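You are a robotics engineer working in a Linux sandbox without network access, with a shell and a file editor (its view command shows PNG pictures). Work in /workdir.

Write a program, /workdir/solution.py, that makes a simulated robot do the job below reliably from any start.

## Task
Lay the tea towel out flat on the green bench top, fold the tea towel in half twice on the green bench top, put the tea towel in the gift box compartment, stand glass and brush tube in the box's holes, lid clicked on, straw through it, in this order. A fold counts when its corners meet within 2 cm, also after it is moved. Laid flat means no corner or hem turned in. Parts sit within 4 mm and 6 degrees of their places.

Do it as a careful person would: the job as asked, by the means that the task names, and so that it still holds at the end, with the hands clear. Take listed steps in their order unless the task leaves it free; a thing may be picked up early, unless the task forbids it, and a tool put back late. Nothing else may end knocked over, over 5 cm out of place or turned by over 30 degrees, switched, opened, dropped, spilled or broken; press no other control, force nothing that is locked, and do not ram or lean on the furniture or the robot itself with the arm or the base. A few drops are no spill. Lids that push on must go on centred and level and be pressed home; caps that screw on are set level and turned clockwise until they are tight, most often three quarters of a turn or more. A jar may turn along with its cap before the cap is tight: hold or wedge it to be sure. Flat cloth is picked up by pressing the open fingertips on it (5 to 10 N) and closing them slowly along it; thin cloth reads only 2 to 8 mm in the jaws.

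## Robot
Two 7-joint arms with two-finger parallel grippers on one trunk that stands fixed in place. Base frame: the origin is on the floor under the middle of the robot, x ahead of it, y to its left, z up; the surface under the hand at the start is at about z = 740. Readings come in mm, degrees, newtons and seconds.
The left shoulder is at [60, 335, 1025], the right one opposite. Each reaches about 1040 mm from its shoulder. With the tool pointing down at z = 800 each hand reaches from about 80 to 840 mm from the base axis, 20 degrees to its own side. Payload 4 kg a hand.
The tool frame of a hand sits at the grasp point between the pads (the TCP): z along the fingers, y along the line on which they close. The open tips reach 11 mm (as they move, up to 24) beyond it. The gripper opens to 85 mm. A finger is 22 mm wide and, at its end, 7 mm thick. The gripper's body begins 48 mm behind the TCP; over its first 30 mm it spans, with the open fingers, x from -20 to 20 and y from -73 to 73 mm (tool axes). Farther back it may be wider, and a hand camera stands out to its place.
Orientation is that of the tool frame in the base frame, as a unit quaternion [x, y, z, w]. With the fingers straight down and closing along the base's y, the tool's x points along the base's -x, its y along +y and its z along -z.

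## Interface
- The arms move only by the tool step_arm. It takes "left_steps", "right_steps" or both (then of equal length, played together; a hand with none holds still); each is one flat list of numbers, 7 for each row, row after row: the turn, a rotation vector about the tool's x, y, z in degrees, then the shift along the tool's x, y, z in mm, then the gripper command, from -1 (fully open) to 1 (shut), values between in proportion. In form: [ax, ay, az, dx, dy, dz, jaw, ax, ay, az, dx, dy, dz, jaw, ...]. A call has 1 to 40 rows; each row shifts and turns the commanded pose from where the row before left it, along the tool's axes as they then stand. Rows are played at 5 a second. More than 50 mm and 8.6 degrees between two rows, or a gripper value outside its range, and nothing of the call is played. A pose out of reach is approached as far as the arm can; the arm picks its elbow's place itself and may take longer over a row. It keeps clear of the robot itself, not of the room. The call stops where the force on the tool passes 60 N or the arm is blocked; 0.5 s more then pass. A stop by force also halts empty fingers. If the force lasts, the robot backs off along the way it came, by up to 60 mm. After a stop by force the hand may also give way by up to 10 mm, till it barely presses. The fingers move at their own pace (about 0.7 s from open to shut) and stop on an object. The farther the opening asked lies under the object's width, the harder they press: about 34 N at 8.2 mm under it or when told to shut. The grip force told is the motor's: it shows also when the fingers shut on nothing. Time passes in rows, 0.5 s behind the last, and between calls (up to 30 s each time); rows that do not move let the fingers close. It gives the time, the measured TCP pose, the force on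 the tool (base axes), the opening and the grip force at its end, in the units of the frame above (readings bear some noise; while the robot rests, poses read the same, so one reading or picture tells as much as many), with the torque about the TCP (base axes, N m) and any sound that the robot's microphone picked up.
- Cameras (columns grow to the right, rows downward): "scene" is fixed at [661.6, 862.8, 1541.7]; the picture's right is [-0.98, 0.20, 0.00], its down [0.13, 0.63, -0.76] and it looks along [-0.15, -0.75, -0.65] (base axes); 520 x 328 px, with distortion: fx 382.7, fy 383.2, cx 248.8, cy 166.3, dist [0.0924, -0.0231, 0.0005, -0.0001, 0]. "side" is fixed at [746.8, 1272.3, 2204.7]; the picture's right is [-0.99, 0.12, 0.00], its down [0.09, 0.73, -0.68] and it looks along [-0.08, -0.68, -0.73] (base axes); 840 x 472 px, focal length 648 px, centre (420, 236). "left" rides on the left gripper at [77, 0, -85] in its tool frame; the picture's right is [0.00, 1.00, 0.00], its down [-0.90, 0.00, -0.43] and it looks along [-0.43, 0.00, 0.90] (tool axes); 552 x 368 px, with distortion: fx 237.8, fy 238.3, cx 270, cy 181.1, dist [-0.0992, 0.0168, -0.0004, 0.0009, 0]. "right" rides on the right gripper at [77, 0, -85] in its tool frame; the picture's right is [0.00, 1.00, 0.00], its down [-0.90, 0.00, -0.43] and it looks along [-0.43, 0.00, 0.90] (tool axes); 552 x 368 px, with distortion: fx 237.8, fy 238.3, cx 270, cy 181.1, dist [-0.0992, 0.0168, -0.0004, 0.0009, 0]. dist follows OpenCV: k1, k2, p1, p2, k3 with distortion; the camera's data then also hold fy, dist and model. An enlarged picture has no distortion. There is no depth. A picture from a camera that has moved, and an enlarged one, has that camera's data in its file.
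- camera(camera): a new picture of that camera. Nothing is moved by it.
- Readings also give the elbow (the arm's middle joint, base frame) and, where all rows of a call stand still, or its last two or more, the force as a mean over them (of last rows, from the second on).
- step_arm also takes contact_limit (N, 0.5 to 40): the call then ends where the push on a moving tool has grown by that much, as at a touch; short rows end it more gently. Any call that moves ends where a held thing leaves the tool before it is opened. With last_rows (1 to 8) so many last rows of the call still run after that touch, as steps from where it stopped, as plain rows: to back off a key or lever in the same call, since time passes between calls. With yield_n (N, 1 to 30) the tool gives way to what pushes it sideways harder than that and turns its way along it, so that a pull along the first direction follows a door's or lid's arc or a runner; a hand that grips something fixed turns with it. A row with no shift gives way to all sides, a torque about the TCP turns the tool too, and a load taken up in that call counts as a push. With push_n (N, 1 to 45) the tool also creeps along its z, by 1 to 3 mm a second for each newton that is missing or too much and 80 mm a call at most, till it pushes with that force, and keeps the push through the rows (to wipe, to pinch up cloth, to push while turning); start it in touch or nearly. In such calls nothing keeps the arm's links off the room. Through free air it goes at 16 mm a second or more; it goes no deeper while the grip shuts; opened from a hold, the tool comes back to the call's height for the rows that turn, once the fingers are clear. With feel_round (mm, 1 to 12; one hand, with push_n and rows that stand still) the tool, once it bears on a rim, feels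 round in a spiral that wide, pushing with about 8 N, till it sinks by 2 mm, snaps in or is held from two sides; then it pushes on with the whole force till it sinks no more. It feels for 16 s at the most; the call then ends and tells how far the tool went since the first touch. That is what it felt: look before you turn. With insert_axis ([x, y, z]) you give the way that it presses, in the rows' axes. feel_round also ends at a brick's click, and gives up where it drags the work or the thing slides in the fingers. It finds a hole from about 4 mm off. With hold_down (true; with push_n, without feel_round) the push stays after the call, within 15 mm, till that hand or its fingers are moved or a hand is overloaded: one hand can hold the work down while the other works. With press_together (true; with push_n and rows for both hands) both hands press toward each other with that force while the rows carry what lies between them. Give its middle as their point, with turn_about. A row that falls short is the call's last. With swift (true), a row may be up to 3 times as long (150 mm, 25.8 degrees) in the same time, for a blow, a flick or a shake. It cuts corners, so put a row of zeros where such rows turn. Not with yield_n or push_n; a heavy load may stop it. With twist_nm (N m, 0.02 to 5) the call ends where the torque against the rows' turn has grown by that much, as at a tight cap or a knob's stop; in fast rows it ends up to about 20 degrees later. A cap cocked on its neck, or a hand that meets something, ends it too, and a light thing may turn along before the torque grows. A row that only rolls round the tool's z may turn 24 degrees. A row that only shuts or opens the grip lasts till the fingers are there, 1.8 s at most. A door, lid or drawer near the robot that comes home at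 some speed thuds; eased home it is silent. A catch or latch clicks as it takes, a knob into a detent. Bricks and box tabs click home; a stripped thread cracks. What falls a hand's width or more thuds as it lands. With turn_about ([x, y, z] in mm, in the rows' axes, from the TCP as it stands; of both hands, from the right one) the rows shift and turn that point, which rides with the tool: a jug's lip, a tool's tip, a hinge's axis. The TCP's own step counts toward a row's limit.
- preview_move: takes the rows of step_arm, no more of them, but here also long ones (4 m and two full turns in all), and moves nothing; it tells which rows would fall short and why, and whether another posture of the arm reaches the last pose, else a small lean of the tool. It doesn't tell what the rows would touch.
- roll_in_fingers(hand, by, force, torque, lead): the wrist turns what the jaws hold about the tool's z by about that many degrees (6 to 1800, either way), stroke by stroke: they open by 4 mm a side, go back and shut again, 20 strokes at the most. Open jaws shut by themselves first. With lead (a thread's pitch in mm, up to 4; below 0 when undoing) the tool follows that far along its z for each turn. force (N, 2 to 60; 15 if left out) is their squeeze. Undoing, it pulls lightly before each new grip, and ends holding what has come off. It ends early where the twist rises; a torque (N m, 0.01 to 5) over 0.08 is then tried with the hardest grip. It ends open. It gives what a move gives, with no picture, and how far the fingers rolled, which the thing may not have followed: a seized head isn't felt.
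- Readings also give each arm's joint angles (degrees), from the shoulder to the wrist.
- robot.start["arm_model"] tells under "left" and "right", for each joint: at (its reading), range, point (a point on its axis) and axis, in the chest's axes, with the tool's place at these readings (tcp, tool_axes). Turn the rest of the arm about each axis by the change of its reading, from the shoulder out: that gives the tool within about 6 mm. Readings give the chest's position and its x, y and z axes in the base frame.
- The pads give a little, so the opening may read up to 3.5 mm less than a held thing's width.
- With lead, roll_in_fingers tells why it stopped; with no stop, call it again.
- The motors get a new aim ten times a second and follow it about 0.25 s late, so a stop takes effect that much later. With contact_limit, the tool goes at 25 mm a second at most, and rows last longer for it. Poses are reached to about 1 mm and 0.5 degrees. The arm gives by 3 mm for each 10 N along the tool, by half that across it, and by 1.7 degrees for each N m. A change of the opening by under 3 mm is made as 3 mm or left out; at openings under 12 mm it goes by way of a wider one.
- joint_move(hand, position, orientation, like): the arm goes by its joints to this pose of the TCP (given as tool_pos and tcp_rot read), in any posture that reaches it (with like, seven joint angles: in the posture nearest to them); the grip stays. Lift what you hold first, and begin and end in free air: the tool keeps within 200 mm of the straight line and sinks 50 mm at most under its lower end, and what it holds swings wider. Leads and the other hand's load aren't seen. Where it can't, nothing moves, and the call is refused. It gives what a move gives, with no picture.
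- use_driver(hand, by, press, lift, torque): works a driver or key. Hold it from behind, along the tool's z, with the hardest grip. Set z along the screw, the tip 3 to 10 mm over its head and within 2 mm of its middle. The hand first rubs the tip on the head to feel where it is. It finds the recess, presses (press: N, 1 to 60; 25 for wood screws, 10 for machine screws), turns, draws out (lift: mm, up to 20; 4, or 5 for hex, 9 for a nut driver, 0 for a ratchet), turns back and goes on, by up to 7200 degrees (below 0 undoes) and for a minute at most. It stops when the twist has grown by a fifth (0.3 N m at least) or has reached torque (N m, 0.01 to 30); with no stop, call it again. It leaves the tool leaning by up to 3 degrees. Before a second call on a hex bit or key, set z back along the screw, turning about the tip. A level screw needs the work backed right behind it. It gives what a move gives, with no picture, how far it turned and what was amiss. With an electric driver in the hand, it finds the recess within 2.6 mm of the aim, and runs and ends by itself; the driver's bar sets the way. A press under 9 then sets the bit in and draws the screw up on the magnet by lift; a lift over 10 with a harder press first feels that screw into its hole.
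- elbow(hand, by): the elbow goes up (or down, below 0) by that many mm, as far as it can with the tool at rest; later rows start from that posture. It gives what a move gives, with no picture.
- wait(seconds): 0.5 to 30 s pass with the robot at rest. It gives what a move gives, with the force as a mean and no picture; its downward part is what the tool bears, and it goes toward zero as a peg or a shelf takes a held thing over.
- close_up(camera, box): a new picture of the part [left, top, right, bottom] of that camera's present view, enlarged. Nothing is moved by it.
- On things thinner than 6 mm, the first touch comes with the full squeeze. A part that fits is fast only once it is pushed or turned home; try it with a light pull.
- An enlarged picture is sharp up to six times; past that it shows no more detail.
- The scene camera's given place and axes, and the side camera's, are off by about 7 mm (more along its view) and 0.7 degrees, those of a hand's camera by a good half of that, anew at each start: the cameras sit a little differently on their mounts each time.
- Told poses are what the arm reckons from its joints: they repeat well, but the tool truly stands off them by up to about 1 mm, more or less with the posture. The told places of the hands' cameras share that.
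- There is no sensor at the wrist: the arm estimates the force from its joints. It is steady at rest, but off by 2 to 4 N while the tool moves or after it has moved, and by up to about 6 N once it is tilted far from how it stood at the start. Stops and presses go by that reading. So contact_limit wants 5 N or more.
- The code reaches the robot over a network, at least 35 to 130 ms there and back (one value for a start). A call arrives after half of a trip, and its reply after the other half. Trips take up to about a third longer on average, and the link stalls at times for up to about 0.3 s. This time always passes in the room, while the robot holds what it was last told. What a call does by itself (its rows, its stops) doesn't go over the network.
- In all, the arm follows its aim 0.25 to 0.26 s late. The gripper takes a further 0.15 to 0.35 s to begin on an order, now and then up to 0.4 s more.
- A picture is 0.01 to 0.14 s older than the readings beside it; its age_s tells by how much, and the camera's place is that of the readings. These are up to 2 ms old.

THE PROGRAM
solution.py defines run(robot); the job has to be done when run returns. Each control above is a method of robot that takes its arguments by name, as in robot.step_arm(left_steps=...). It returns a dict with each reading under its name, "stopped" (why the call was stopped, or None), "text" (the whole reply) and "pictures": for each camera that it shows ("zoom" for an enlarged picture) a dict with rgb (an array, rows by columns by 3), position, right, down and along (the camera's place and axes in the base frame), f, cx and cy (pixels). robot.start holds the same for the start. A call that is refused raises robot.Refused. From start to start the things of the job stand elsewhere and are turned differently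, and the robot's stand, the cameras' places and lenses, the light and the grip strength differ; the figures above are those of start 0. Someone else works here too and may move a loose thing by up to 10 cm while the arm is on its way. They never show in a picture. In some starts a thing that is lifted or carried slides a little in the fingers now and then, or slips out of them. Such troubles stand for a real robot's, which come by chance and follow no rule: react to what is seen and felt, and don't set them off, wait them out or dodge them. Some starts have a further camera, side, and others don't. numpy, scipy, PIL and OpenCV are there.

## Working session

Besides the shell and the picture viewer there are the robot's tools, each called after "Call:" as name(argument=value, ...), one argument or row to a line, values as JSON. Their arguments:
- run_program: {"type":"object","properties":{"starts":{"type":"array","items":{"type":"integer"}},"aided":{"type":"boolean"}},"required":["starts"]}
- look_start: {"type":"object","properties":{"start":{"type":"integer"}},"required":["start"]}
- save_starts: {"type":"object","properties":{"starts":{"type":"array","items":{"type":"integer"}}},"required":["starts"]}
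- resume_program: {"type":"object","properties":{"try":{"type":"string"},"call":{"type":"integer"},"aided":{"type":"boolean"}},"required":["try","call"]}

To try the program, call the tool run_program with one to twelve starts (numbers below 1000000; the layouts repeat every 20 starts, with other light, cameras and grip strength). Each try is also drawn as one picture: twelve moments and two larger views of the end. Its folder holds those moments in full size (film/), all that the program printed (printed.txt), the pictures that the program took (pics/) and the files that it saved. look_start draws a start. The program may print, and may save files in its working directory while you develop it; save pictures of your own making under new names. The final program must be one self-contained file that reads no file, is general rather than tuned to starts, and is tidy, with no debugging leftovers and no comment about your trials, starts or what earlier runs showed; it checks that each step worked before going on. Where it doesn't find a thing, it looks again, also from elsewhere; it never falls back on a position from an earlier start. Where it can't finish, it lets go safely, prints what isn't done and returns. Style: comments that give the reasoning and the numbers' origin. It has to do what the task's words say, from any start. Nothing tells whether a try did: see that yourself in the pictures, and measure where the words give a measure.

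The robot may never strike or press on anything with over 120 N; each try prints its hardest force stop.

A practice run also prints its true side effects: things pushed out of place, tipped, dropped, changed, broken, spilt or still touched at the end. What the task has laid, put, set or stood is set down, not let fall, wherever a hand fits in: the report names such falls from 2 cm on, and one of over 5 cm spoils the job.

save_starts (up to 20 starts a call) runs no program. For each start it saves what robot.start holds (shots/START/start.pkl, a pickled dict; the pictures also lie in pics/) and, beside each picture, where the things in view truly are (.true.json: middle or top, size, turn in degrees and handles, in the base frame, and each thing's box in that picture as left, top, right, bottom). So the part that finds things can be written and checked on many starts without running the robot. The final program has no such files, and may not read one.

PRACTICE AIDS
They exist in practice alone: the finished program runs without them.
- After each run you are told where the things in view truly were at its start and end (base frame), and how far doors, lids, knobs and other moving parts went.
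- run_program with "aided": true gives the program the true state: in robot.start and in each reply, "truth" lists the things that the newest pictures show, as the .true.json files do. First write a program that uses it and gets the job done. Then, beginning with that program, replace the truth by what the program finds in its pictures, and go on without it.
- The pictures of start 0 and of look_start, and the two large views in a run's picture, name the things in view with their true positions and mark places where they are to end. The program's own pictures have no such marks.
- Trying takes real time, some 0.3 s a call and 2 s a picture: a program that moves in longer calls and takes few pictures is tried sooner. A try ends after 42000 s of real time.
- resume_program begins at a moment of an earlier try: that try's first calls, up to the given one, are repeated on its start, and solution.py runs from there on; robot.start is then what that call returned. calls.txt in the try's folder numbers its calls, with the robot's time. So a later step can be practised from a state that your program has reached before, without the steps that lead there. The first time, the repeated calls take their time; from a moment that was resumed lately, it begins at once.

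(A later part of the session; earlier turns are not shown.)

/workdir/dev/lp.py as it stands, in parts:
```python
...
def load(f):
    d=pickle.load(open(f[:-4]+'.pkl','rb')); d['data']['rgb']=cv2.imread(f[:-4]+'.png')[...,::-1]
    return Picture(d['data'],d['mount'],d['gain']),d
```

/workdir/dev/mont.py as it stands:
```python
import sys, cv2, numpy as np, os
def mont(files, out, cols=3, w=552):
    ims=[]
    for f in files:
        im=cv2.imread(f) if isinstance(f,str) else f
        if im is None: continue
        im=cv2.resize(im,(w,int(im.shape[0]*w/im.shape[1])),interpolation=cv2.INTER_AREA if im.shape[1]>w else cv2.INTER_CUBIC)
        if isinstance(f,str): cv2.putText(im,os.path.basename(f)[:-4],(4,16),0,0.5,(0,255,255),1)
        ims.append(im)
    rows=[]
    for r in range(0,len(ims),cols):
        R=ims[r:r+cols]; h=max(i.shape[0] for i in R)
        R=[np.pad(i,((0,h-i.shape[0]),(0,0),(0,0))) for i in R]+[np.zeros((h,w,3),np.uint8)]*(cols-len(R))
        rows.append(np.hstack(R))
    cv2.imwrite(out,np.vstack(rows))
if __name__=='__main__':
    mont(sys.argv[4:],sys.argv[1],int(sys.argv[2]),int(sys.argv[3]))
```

```bash
cd /workdir; for k in 0 2 4 6 11 15; do echo "== $k"; grep -E "^(  R |TIP|  PINCH|LOST)" runs/024_start$k/log.txt | cut -c1-130 | sed 's/\.0//g; s/lean.*F/F/'; done; R=runs/024_start; python3 dev/mont.py /tmp/a.png 6 300 ${R}6/x_{0,1,2}b_{f,s}.png ${R}4/x_{0,1,2}b_{f,s}.png ${R}0/x_{0,1,2}b_{f,s}.png ${R}11/x_{0,1,2}b_{f,s}.png
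```

```text
== 0
TIP off [5, 85, 217, 138]
  PINCH left OK [463.9, 534.7] yaw 221 W 58 F 4.7 w 2
  R 0 a w 2 [[31, 82, 192, 112], [-23, 26, -10, -9]]
  R 0 b w 2 [[31, 99, 408, 364], [-23, 94, 405, 358]]
  R 0 d w 2 [[29, 107, 424, 305], [-26, 26, 28, 28]]
TIP off [12, 136, 453, 332]
  PINCH left OK [711.2, 759.7] yaw 238 W 58 F 5.7 w 1.5
  R 1 a w 1.5 [[19, 118, 430, 309], [-16, 26, 26, 26]]
  R 1 b w 1.5 [[19, 243, 464, 365], [-14, 240, 461, 360]]
  R 1 c w 1.5 [[19, 244, 469, 364], [-14, 241, 464, 361]]
  R 1 d w 1.5 [[20, 216, 512, 345], [-18, 29, 29, 29]]
TIP off [5, 231, 527, 360]
  PINCH left OK [716.4, 740.7] yaw 236 W 58 F 2.5 w 2
  R 2 a w 2 [[19, 208, 505, 337], [-11, 27, 27, 27]]
  R 2 b w 2 [[19, 239, 458, 351], [-8, 237, 453, 351]]
  R 2 d w 2 [[19, 245, 502, 339], [-11, 30, 30, 30]]
TIP off [4, 262, 520, 357]
  PINCH left OK [719.7, 742.6] yaw 241 W 58 F 4.8 w 2.4
  R 3 a w 2.4 [[23, 238, 496, 331], [-13, 27, 27, 27]]
  R 3 b w 2.4 [[23, 230, 464, 357], [-8, 217, 459, 353]]
  R 3 c w 2.4 [[23, 231, 467, 357], [-8, 217, 457, 352]]
  R 3 d w 2.4 [[23, 184, 481, 302], [-12, 14, 28, 29]]
== 2
TIP off [9, 105, 274, 140]
  PINCH left OK [525, 533.1] yaw 226 W 58 F 6.6 w 1.6
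  R 0 a w 1.6 [[21, 95, 251, 141], [-11, 24, 24, -2]]
  R 0 b w 1.6 [[22, 244, 453, 339], [-16, 235, 447, 339]]
  R 0 d w 1.6 [[22, 264, 500, 308], [-15, 30, 31, 31]]
TIP off [512, 227, 13, 188]
  PINCH left OK [397.8, 461.6] yaw 227 W 58 F 13 w 2.4
  R 1 a w 2.4 [[483, 200, 37, 165], [13, 22, -3, 23]]
  R 1 b w 2.4 [[451, 348, 36, 223], [446, 348, 12, 222]]
  R 1 c w 2.4 [[451, 349, 37, 223], [446, 349, 12, 222]]
  R 1 d w 2.4 [[384, 286, 37, 174], [29, 13, 10, 22]]
TIP off [3, 123, 451, 228]
  PINCH left OK [469, 544.8] yaw 243 W 58 F 7.8 w 4
  R 2 a w 4 [[29, 112, 429, 208], [-10, 5, 21, 18]]
  R 2 b w 4 [[29, 211, 438, 332], [0, 200, 433, 331]]
  R 2 d w 3.6 [[30, 187, 377, 303], [-1, 25, 29, 29]]
TIP off [355, 201, 3, 149]
  PINCH left OK [478.2, 542.1] yaw 254 W 58 F 7.8 w 2.8
  R 3 a w 2.8 [[335, 184, 35, 146], [22, 21, -25, 25]]
  R 3 b w 2.8 [[470, 370, 34, 215], [461, 367, -16, 197]]
  R 3 c w 2.8 [[470, 373, 35, 214], [463, 366, -16, 202]]
  R 3 d w 2.8 [[401, 319, 35, 115], [25, 29, -20, 29]]
== 4
TIP off [274, 195, 0, 215]
  PINCH left OK [432, 401] yaw 192 W 58 F 6.8 w 2.7
  R 0 a w 2.7 [[256, 177, 27, 197], [1, 23, -12, -9]]
  R 0 b w 2.7 [[457, 353, 27, 213], [452, 352, -6, 212]]
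  R 0 d w 2.7 [[404, 264, 28, 146], [29, 24, -2, 29]]
TIP off [1, 201, 429, 273]
  PINCH left OK [472.1, 519.7] yaw 221 W 58 F 5.6 w 3.6
  R 1 a w 3.6 [[29, 181, 405, 250], [-4, 21, 26, 26]]
  R 1 b w 3.6 [[29, 233, 448, 355], [2, 209, 436, 350]]
  R 1 c w 3.6 [[29, 233, 447, 355], [2, 211, 438, 351]]
  R 1 d w 3.6 [[29, 105, 398, 244], [5, 28, 28, 28]]
TIP off [407, 321, 34, 209]
  PINCH left OK [436.5, 541.7] yaw 206 W 58 F 9.7 w 2.7
  R 2 a w 2.7 [[381, 297, 0, 185], [12, 24, -0, 24]]
  R 2 b w 2.7 [[439, 363, 1, 187], [431, 361, -1, 182]]
  R 2 d w 2.7 [[368, 314, 1, 126], [29, 29, 1, 29]]
TIP off [86, 151, 375, 281]
  PINCH left OK [469.8, 586.6] yaw 166 W 58 F 8.8 w 3.6
  R 3 a w 3.6 [[41, 131, 358, 262], [-5, 24, 16, 24]]
  R 3 b w 3.1 [[46, 106, 406, 370], [-32, 92, 405, 366]]
  R 3 c w 3.1 [[45, 104, 406, 367], [-33, 93, 404, 366]]
  R 3 d w 3.1 [[52, 61, 360, 303], [6, 18, 24, 13]]
== 6
TIP off [269, 210, 12, 189]
  PINCH left OK [343.1, 361.1] yaw 190 W 58 F 9.9 w 2.4
  R 0 a w 2.4 [[253, 192, 32, 174], [22, 24, -26, -8]]
  R 0 b w 2.8 [[437, 350, 32, 170], [436, 348, -16, 145]]
  R 0 d w 2.4 [[408, 299, 32, 145], [28, 28, -16, 22]]
TIP off [203, 1, 302, 274]
  PINCH left OK [585.4, 548] yaw 116 W 58 F 8.3 w 2.8
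  R 1 a w 2.8 [[192, 29, 292, 248], [23, -19, -1, 12]]
  R 1 b w 2.8 [[193, 26, 395, 328], [188, -17, 390, 304]]
  R 1 c w 2.8 [[189, 26, 392, 351], [183, -18, 388, 329]]
  R 1 d w 2.8 [[167, 23, 375, 372], [29, -17, -2, 15]]
TIP off [265, 403, 134, 4]
  PINCH left OK [559, 479.4] yaw 283 W 58 F 7.4 w 2.8
  R 2 a w 2.8 [[245, 377, 121, 29], [24, 24, -5, -24]]
  R 2 b w 2.8 [[398, 482, 243, 29], [389, 471, 228, -17]]
  R 2 d w 2.8 [[380, 377, 198, 29], [29, 27, 29, -18]]
TIP off [259, 295, 1, 206]
  PINCH left MISS [550.3, 770] yaw 155 W 58 F 6.8 w 0
  PINCH left OK [554.9, 767.9] yaw 155 W 66 F 6.8 w 2.8
  R 3 a w 2.8 [[258, 286, 28, 168], [25, 23, -0, 18]]
  R 3 b w 2.8 [[438, 338, 29, 220], [434, 326, 9, 186]]
  R 3 c w 2.8 [[438, 337, 29, 218], [432, 326, 9, 188]]
  R 3 d w 2.8 [[395, 254, 30, 73], [31, 31, 11, 31]]
== 11
TIP off [2, 56, 207, 49]
  PINCH left OK [478.8, 526.7] yaw 223 W 58 F 8.6 w 2.3
  R 0 a w 2.3 [[26, 45, 188, 51], [-12, 24, -55, -43]]
  R 0 b w 2.3 [[25, 134, 432, 355], [-17, 123, 430, 344]]
  R 0 d w 2.3 [[25, 134, 434, 325], [-18, 20, 30, 30]]
TIP off [338, 195, 155, 2]
  PINCH left OK [484.6, 582.5] yaw 143 W 58 F 8.5 w 2.3
  R 1 a w 2.3 [[335, 187, 143, 30], [17, 11, 24, -27]]
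  R 1 b w 2.3 [[397, 484, 249, 30], [392, 475, 245, -22]]
  R 1 c w 2.3 [[396, 485, 250, 31], [392, 479, 245, -22]]
  R 1 d w 2.3 [[339, 392, 216, 29], [29, 29, 14, -21]]
TIP off [158, 257, 2, 216]
  PINCH left OK [688.1, 626.7] yaw 279 W 58 F 7.9 w 2.9
  R 2 a w 2.9 [[175, 264, 34, 184], [25, 25, -21, -0]]
  R 2 b w 2.9 [[430, 351, 34, 198], [421, 342, -12, 173]]
  R 2 d w 2.9 [[366, 315, 33, 49], [26, 6, -13, 29]]
TIP off [1, 94, 373, 330]
  PINCH left OK [519.7, 520.6] yaw 215 W 58 F 11.9 w 3.5
  R 3 a w 3.5 [[27, 53, 347, 302], [-4, 0, 4, 22]]
  R 3 b w 3.5 [[27, 64, 402, 343], [2, 60, 394, 339]]
  R 3 c w 3.5 [[27, 64, 402, 343], [2, 60, 396, 339]]
  R 3 d w 3.5 [[29, 37, 361, 290], [6, 8, 32, -10]]
== 15
TIP off [6, 84, 244, 200]
  PINCH left OK [526.1, 473.3] yaw 216 W 58 F 3.4 w 2.1
  R 0 a w 2.1 [[30, 82, 222, 177], [-24, 25, 25, 25]]
  R 0 b w 2.1 [[30, 235, 463, 359], [-26, 235, 458, 355]]
  R 0 d w 2.1 [[31, 192, 458, 334], [-29, 30, 30, 30]]
TIP off [341, 160, 187, 2]
  PINCH left OK [459.8, 587.9] yaw 131 W 58 F 7.3 w 2.3
  R 1 a w 2.3 [[340, 153, 149, 30], [24, 24, 24, -28]]
  R 1 b w 2.3 [[392, 484, 253, 31], [390, 476, 250, -24]]
  R 1 c w 2.3 [[392, 483, 252, 31], [389, 478, 251, -24]]
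  R 1 d w 2.3 [[373, 426, 234, 30], [26, 30, 25, -25]]
TIP off [79, 3, 198, 469]
  PINCH left OK [459.9, 489.8] yaw 246 W 58 F 3.4 w 10.9
  R 2 a w 10.9 [[65, 14, 175, 444], [11, -13, 25, -6]]
  R 2 b w 11.2 [[256, 16, 387, 486], [248, -13, 387, 476]]
  R 2 d w 11.2 [[236, 15, 359, 435], [21, -11, 30, 28]]
TIP off [211, 483, 83, 3]
  PINCH left OK [461.7, 476.7] yaw 228 W 58 F 8.7 w 2.9
  R 3 a w 2.9 [[188, 457, 58, 15], [13, 4, 15, -2]]
  R 3 b w 2.9 [[394, 476, 236, 15], [394, 471, 230, 2]]
  R 3 c w 2.9 [[393, 477, 236, 15], [393, 472, 231, 2]]
  R 3 d w 2.9 [[362, 417, 208, 15], [24, 27, 16, 2]]
```

View /tmp/a.png

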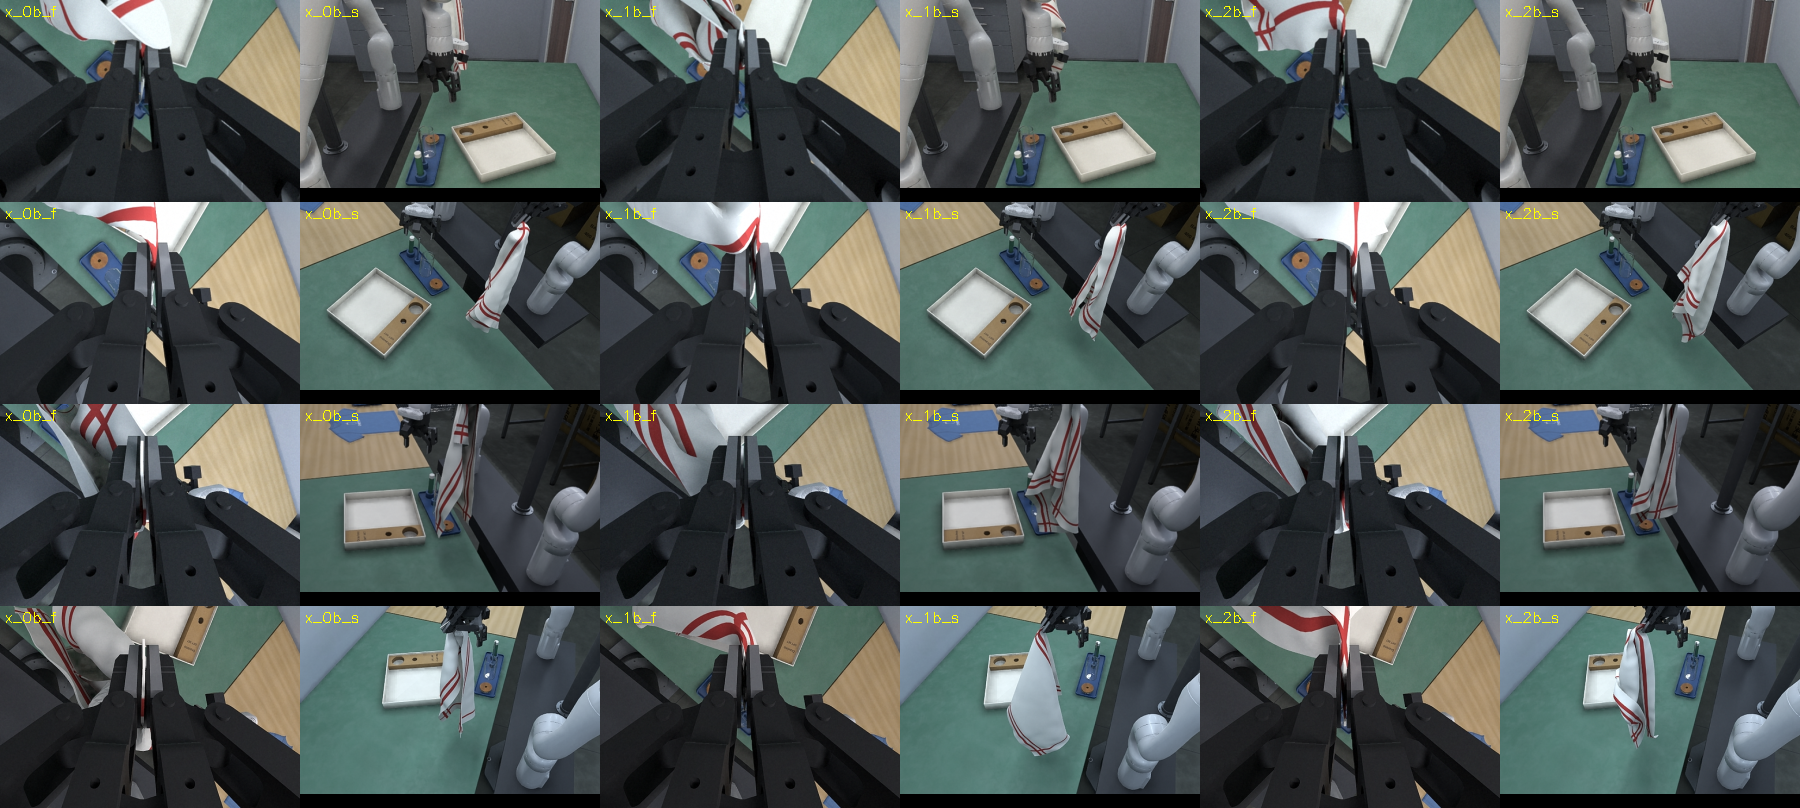

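```bash
cd /workdir && grep -hE "^(STACK|BOX|  carry|  laid|  CLAMP)" runs/022_start*/log.txt | cut -c1-200; sed -n '/^def clamp/,/^def lead/p' f022/g_cloth.py; sed -n '/def carry/,$p' dev/second.py | head -60; for k in 0 1 2 3 4 8 9 10 11 13 15; do grep -m1 -h " fold1 " runs/023_start$k/log.txt | cut -c1-100;  grep -m1 -h " fold2 " runs/023_start$k/log.txt | cut -c1-100; done
```

```text
  CLAMP 2.3 [-1.0, 1.5, -1.2] [-138, 71, -41, 118, -24, 27, 49]
  CLAMP 2.4 [3.6, -0.3, -0.9] [-136, 68, -37, 119, -35, 28, 58]
  CLAMP 2.8 [-1.0, -1.6, -2.9] [-140, 71, -41, 122, -30, 23, 55]
  CLAMP 2.4 [-1.2, -0.1, 1.6] [-141, 72, -42, 122, -26, 23, 51]
  CLAMP 2.4 [-0.4, -0.1, -0.9] [-120, 60, -12, 124, -66, 44, 89]
STACK [208, 152, 226, 152] ['max', 22, [[-8, -6, 12], [-2, 12, 15], [4, -2, 6], [6, -3, 1]]]
STACK [220, 148, 223, 151] ['max', 20, [[-8, 2, 8], [-6, 7, 7], [6, -3, 4], [8, -5, 1]]]
  carry grip [-85.9, -60.9] way -31.3 side -1 yaw 58.7 end [520.5, 188.8]
  CLAMP 4.1 [1.8, -1.0, 5.2] [24, -88, 117, 124, 41, 26, -12]
  laid [-21, 47, -41, 131, -32, -26, 153] [0.5, -0.6, 2.5]
BOX [327, 315, 329, 317] ['max', 29, [[-11, 9, 8], [-10, 2, 8], [8, -4, 9], [13, -7, 11]]]
  CLAMP 2.2 [-0.2, 1.8, 1.6] [-138, 69, -39, 121, -34, 26, 58]
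STACK [225, 132, 229, 151] ['max', 27, [[-7, -7, 6], [-5, 16, 13], [3, -3, 4], [8, -5, 2]]]
STACK [226, 134, 229, 149] ['max', 26, [[-4, -10, 3], [-12, 13, 6], [6, -2, 3], [10, -2, 1]]]
  carry grip [-89.5, -51.7] way -23.3 side -1 yaw 66.7 end [495.5, 2.9]
  CLAMP 4.1 [2.3, 1.0, 10.0] [25, -83, 124, 128, 27, 20, 2]
  laid [47, 40, 5, 121, -28, -15, 98] [3.3, 0.1, 4.3]
BOX [331, 286, 327, 315] ['max', 35, [[-9, 13, 5], [-16, -6, 5], [9, -3, 18], [17, -4, 17]]]
def clamp(arms, at, way):
    """Takes cloth that stands out over the bench's edge by its faces, which unlike a pinch leaves its layers
    as they lie. The lower finger comes up in front of the edge to at and the upper one shuts down on it."""
    aim = lambda back, rise, opening=70., tilt=57: pad_aim(np.array([*(at - back * way), BENCH + rise]),
                                                           270 + heading(way), tilt * way, opening)
    hover(arms, {'left': aim(54, 70, tilt=30)})
    arms.move(left=[aim(59, -10), aim(54, -42)], keep=True)
    arms.move(left=aim(0, -42), speed=14, keep=True)
    arms.move(left=[aim(0, -2, opening) for opening in np.linspace(70, 0, 7)] + [aim(0, rise, 0) for rise in (0, 2, 4)],
              speed=11, keep=True)
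    log('  CLAMP', arms.opening('left'), arms.force('left'), [int(q) for q in arms.state['left_joint angles']])  #DBG
    if not holds(arms, 'left'):
        raise Failed("the towel could not be taken at the bench's edge")


def lead(arms, aims, speed, rest=0, **other):
def carry(A, c, side, order, crease, T):
    wide = 141; p = c[:, :2].mean(0); q = crease - p; b0 = ang(q) + side * np.degrees(np.arctan2(wide * CFG['across'], 212)); th = CFG['diag']
    lg, sh = dirv(b0), -side * perp(dirv(b0)); g = p + 85 * lg + wide / 2 * sh; b1 = side * th
    Yc = 640 + side * (0 if th else CFG['off']); p1 = np.array([XE - CFG['over'], Yc]); g1 = p1 + turn(g - p, b1 - b0)
    slide(A, [[*g, 180 + b0], [*g1, 180 + b1]], 4, tag='pull2'); c = top(A, [XE + 100, 640], 1040, 'pulled2'); stack('PULLED2', c, 90 + b1, order)
    y = c[:, 1].mean() - side * (0 if th else CFG['off']); c = clamp(A, y, 'k2'); stack('CLAMPED2', c, 90, order)
    hold_at = turn(np.array([XE - 6, y]) - (p1 + turn(106 * lg + wide / 2 * sh, b1 - b0)), -b1)   # from the stack's middle, in its frame
    K = T['gift box compartment']; C = np.array(K['top'][:2]); u = dirv(K['yaw'] + 90); u = u * np.sign(u @ (C - [60, 335]))
    end = C + 22 * u + turn(hold_at, ang(u)); u = turn(u, -b1); yaw = 270 + ang(u); free = (261 if th else 217) - CFG['over'] + 6
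    H = lambda x, z, t: held([XE + x, y], z, t, [1, 0], 270); B = lambda s, z, t: held(end + s * u, z, t, u, yaw)
    go(A, arc(H, [(-6, 8, 57), (-10, 120, 35), (60, free + 90, 10)]), 40, right=aim('right', [400, -330, 1050], -135, w=85))
    go(A, [B(free + 45, free + 85, 10), B(free + 45, free + 10, 10)], 40, hold=3); now(A, 'c_hang', ('scene', 'left'))
    go(A, arc(B, [(free + 45, free + 10, 10), (free - 20, free + 5, 10), (free * .55, free * .55, 25), (25, 38, 40), (0, 18, 40)]), 22); look(A, 'c_laid', half=130)
    unclamp(A, 25)
    c = top(A, C, 1060, 'box'); stack('BOX', c, ang(u) + b1 + 90, order)
LOOK 16 fold1 t 153.4 real 1457 ['whole', 0.52, [488.0, 409.0], 90, 444, 156]
LOOK 22 fold2 t 216.1 real 1865 ['whole', 0.26, [344.0, 636.0], 179, 216, 152]
LOOK 17 fold1 t 163.2 real 1492 ['whole', 0.52, [488.0, 409.0], 90, 447, 154]
LOOK 23 fold2 t 226.6 real 1854 ['whole', 0.26, [344.0, 642.0], 1, 217, 152]
LOOK 17 fold1 t 168.4 real 1552 ['whole', 0.53, [496.0, 559.0], 93, 457, 157]
LOOK 23 fold2 t 229.3 real 1874 ['whole', 0.26, [354.0, 638.0], 180, 222, 158]
LOOK 17 fold1 t 161.8 real 1478 ['whole', 0.52, [489.0, 513.0], 90, 444, 156]
LOOK 23 fold2 t 223.4 real 1812 ['whole', 0.26, [345.0, 639.0], 179, 217, 152]
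LOOK 31 fold1 t 336.2 real 3072 ['whole', 0.52, [537.0, 486.0], 90, 443, 157]
LOOK 37 fold2 t 398.7 real 3447 ['whole', 0.25, [393.0, 636.0], 178, 216, 152]
LOOK 16 fold1 t 151.9 real 1496 ['whole', 0.53, [487.0, 459.0], 90, 444, 157]
LOOK 22 fold2 t 216.3 real 1884 ['whole', 0.26, [339.0, 630.0], 175, 219, 153]
LOOK 21 fold1 t 208.0 real 1837 ['whole', 0.52, [491.0, 473.0], 91, 452, 153]
LOOK 27 fold2 t 268.2 real 2227 ['whole', 0.25, [349.0, 625.0], 179, 218, 152]
LOOK 18 fold1 t 165.3 real 1487 ['whole', 0.52, [486.0, 407.0], 90, 444, 157]
LOOK 24 fold2 t 228.6 real 1867 ['whole', 0.26, [339.0, 630.0], 176, 218, 152]
LOOK 34 fold1 t 400.2 real 3286 ['whole', 0.52, [492.0, 509.0], 91, 447, 157]
LOOK 40 fold2 t 460.8 real 3668 ['whole', 0.25, [345.0, 638.0], 179, 216, 152]
LOOK 26 fold1 t 283.3 real 2417 ['whole', 0.52, [488.0, 503.0], 90, 446, 156]
LOOK 32 fold2 t 344.1 real 2819 ['whole', 0.25, [344.0, 639.0], 180, 218, 152]
LOOK 26 fold1 t 281.1 real 2478 ['whole', 0.52, [487.0, 510.0], 90, 448, 153]
LOOK 32 fold2 t 343.3 real 2916 ['whole', 0.27, [346.0, 620.0], 176, 223, 154]
```

```bash
cd /workdir && ls runs | sed 's/_start.*//' | uniq -c | tr '\n' ' '; echo; python3 - <<'E'
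import glob,pickle,numpy as np
for d in sorted(glob.glob('runs/0[12][0-9]_start*')):
    last={}
    for f in sorted(glob.glob(d+'/s*.pkl'),key=lambda f:int(f.split('/')[-1][1:].split('_')[0])):
        try: p=pickle.load(open(f,'rb'))
        except Exception as e: continue
        for n,t in (p.get('truth') or {}).items():
            if n in('gift box','narrow parts tray') or (n=='tea towel' and p['t']<50) or (n in('gift glass','green brush tube','dark gift lid','short steel straw') and 'hand' not in f):
                c=np.array(t['centre'])
                if n in last and 12<np.linalg.norm(c-last[n][0])<130 and abs(c[2]-last[n][0][2])<4: print(d[5:],n,last[n][1],f.split('/')[-1],(c-last[n][0]).round(),'t',last[n][2],p['t'])
                last[n]=(c,f.split('/')[-1],p['t'])
E
grep -il "someone\|moved by" runs/*/printed.txt runs/*/*.txt 2>/dev/null | head
```

```text
      1 002       2 003      12 004       1 005      12 006      12 007       1 008      12 009      12 010      12 011       1 012       1 013       1 014       1 015       1 016       1 017       1 018       8 019       3 020       4 021      12 022      12 023       6 024 Traceback (most recent call last):
  File "<stdin>", line 4, in <module>
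  File "<stdin>", line 4, in <lambda>
ValueError: invalid literal for int() with base 10: 'urvey.pkl'
```

```bash
cd /workdir; ls; wc -l f/*.py
```

```text
__pycache__
dev
f
f022
pics
runs
shots
solution.py
start0
v
   57 f/a_head.py
   85 f/b_picture.py
  161 f/c_arms.py
  170 f/d_eyes.py
   62 f/e_scene.py
   97 f/f_towel.py
  210 f/g_cloth.py
  347 f/g_steps.py
  203 f/h_rigid.py
   12 f/t_cloth.py
   42 f/t_exp1.py
   26 f/t_full.py
    8 f/t_rigid.py
 1480 total
```

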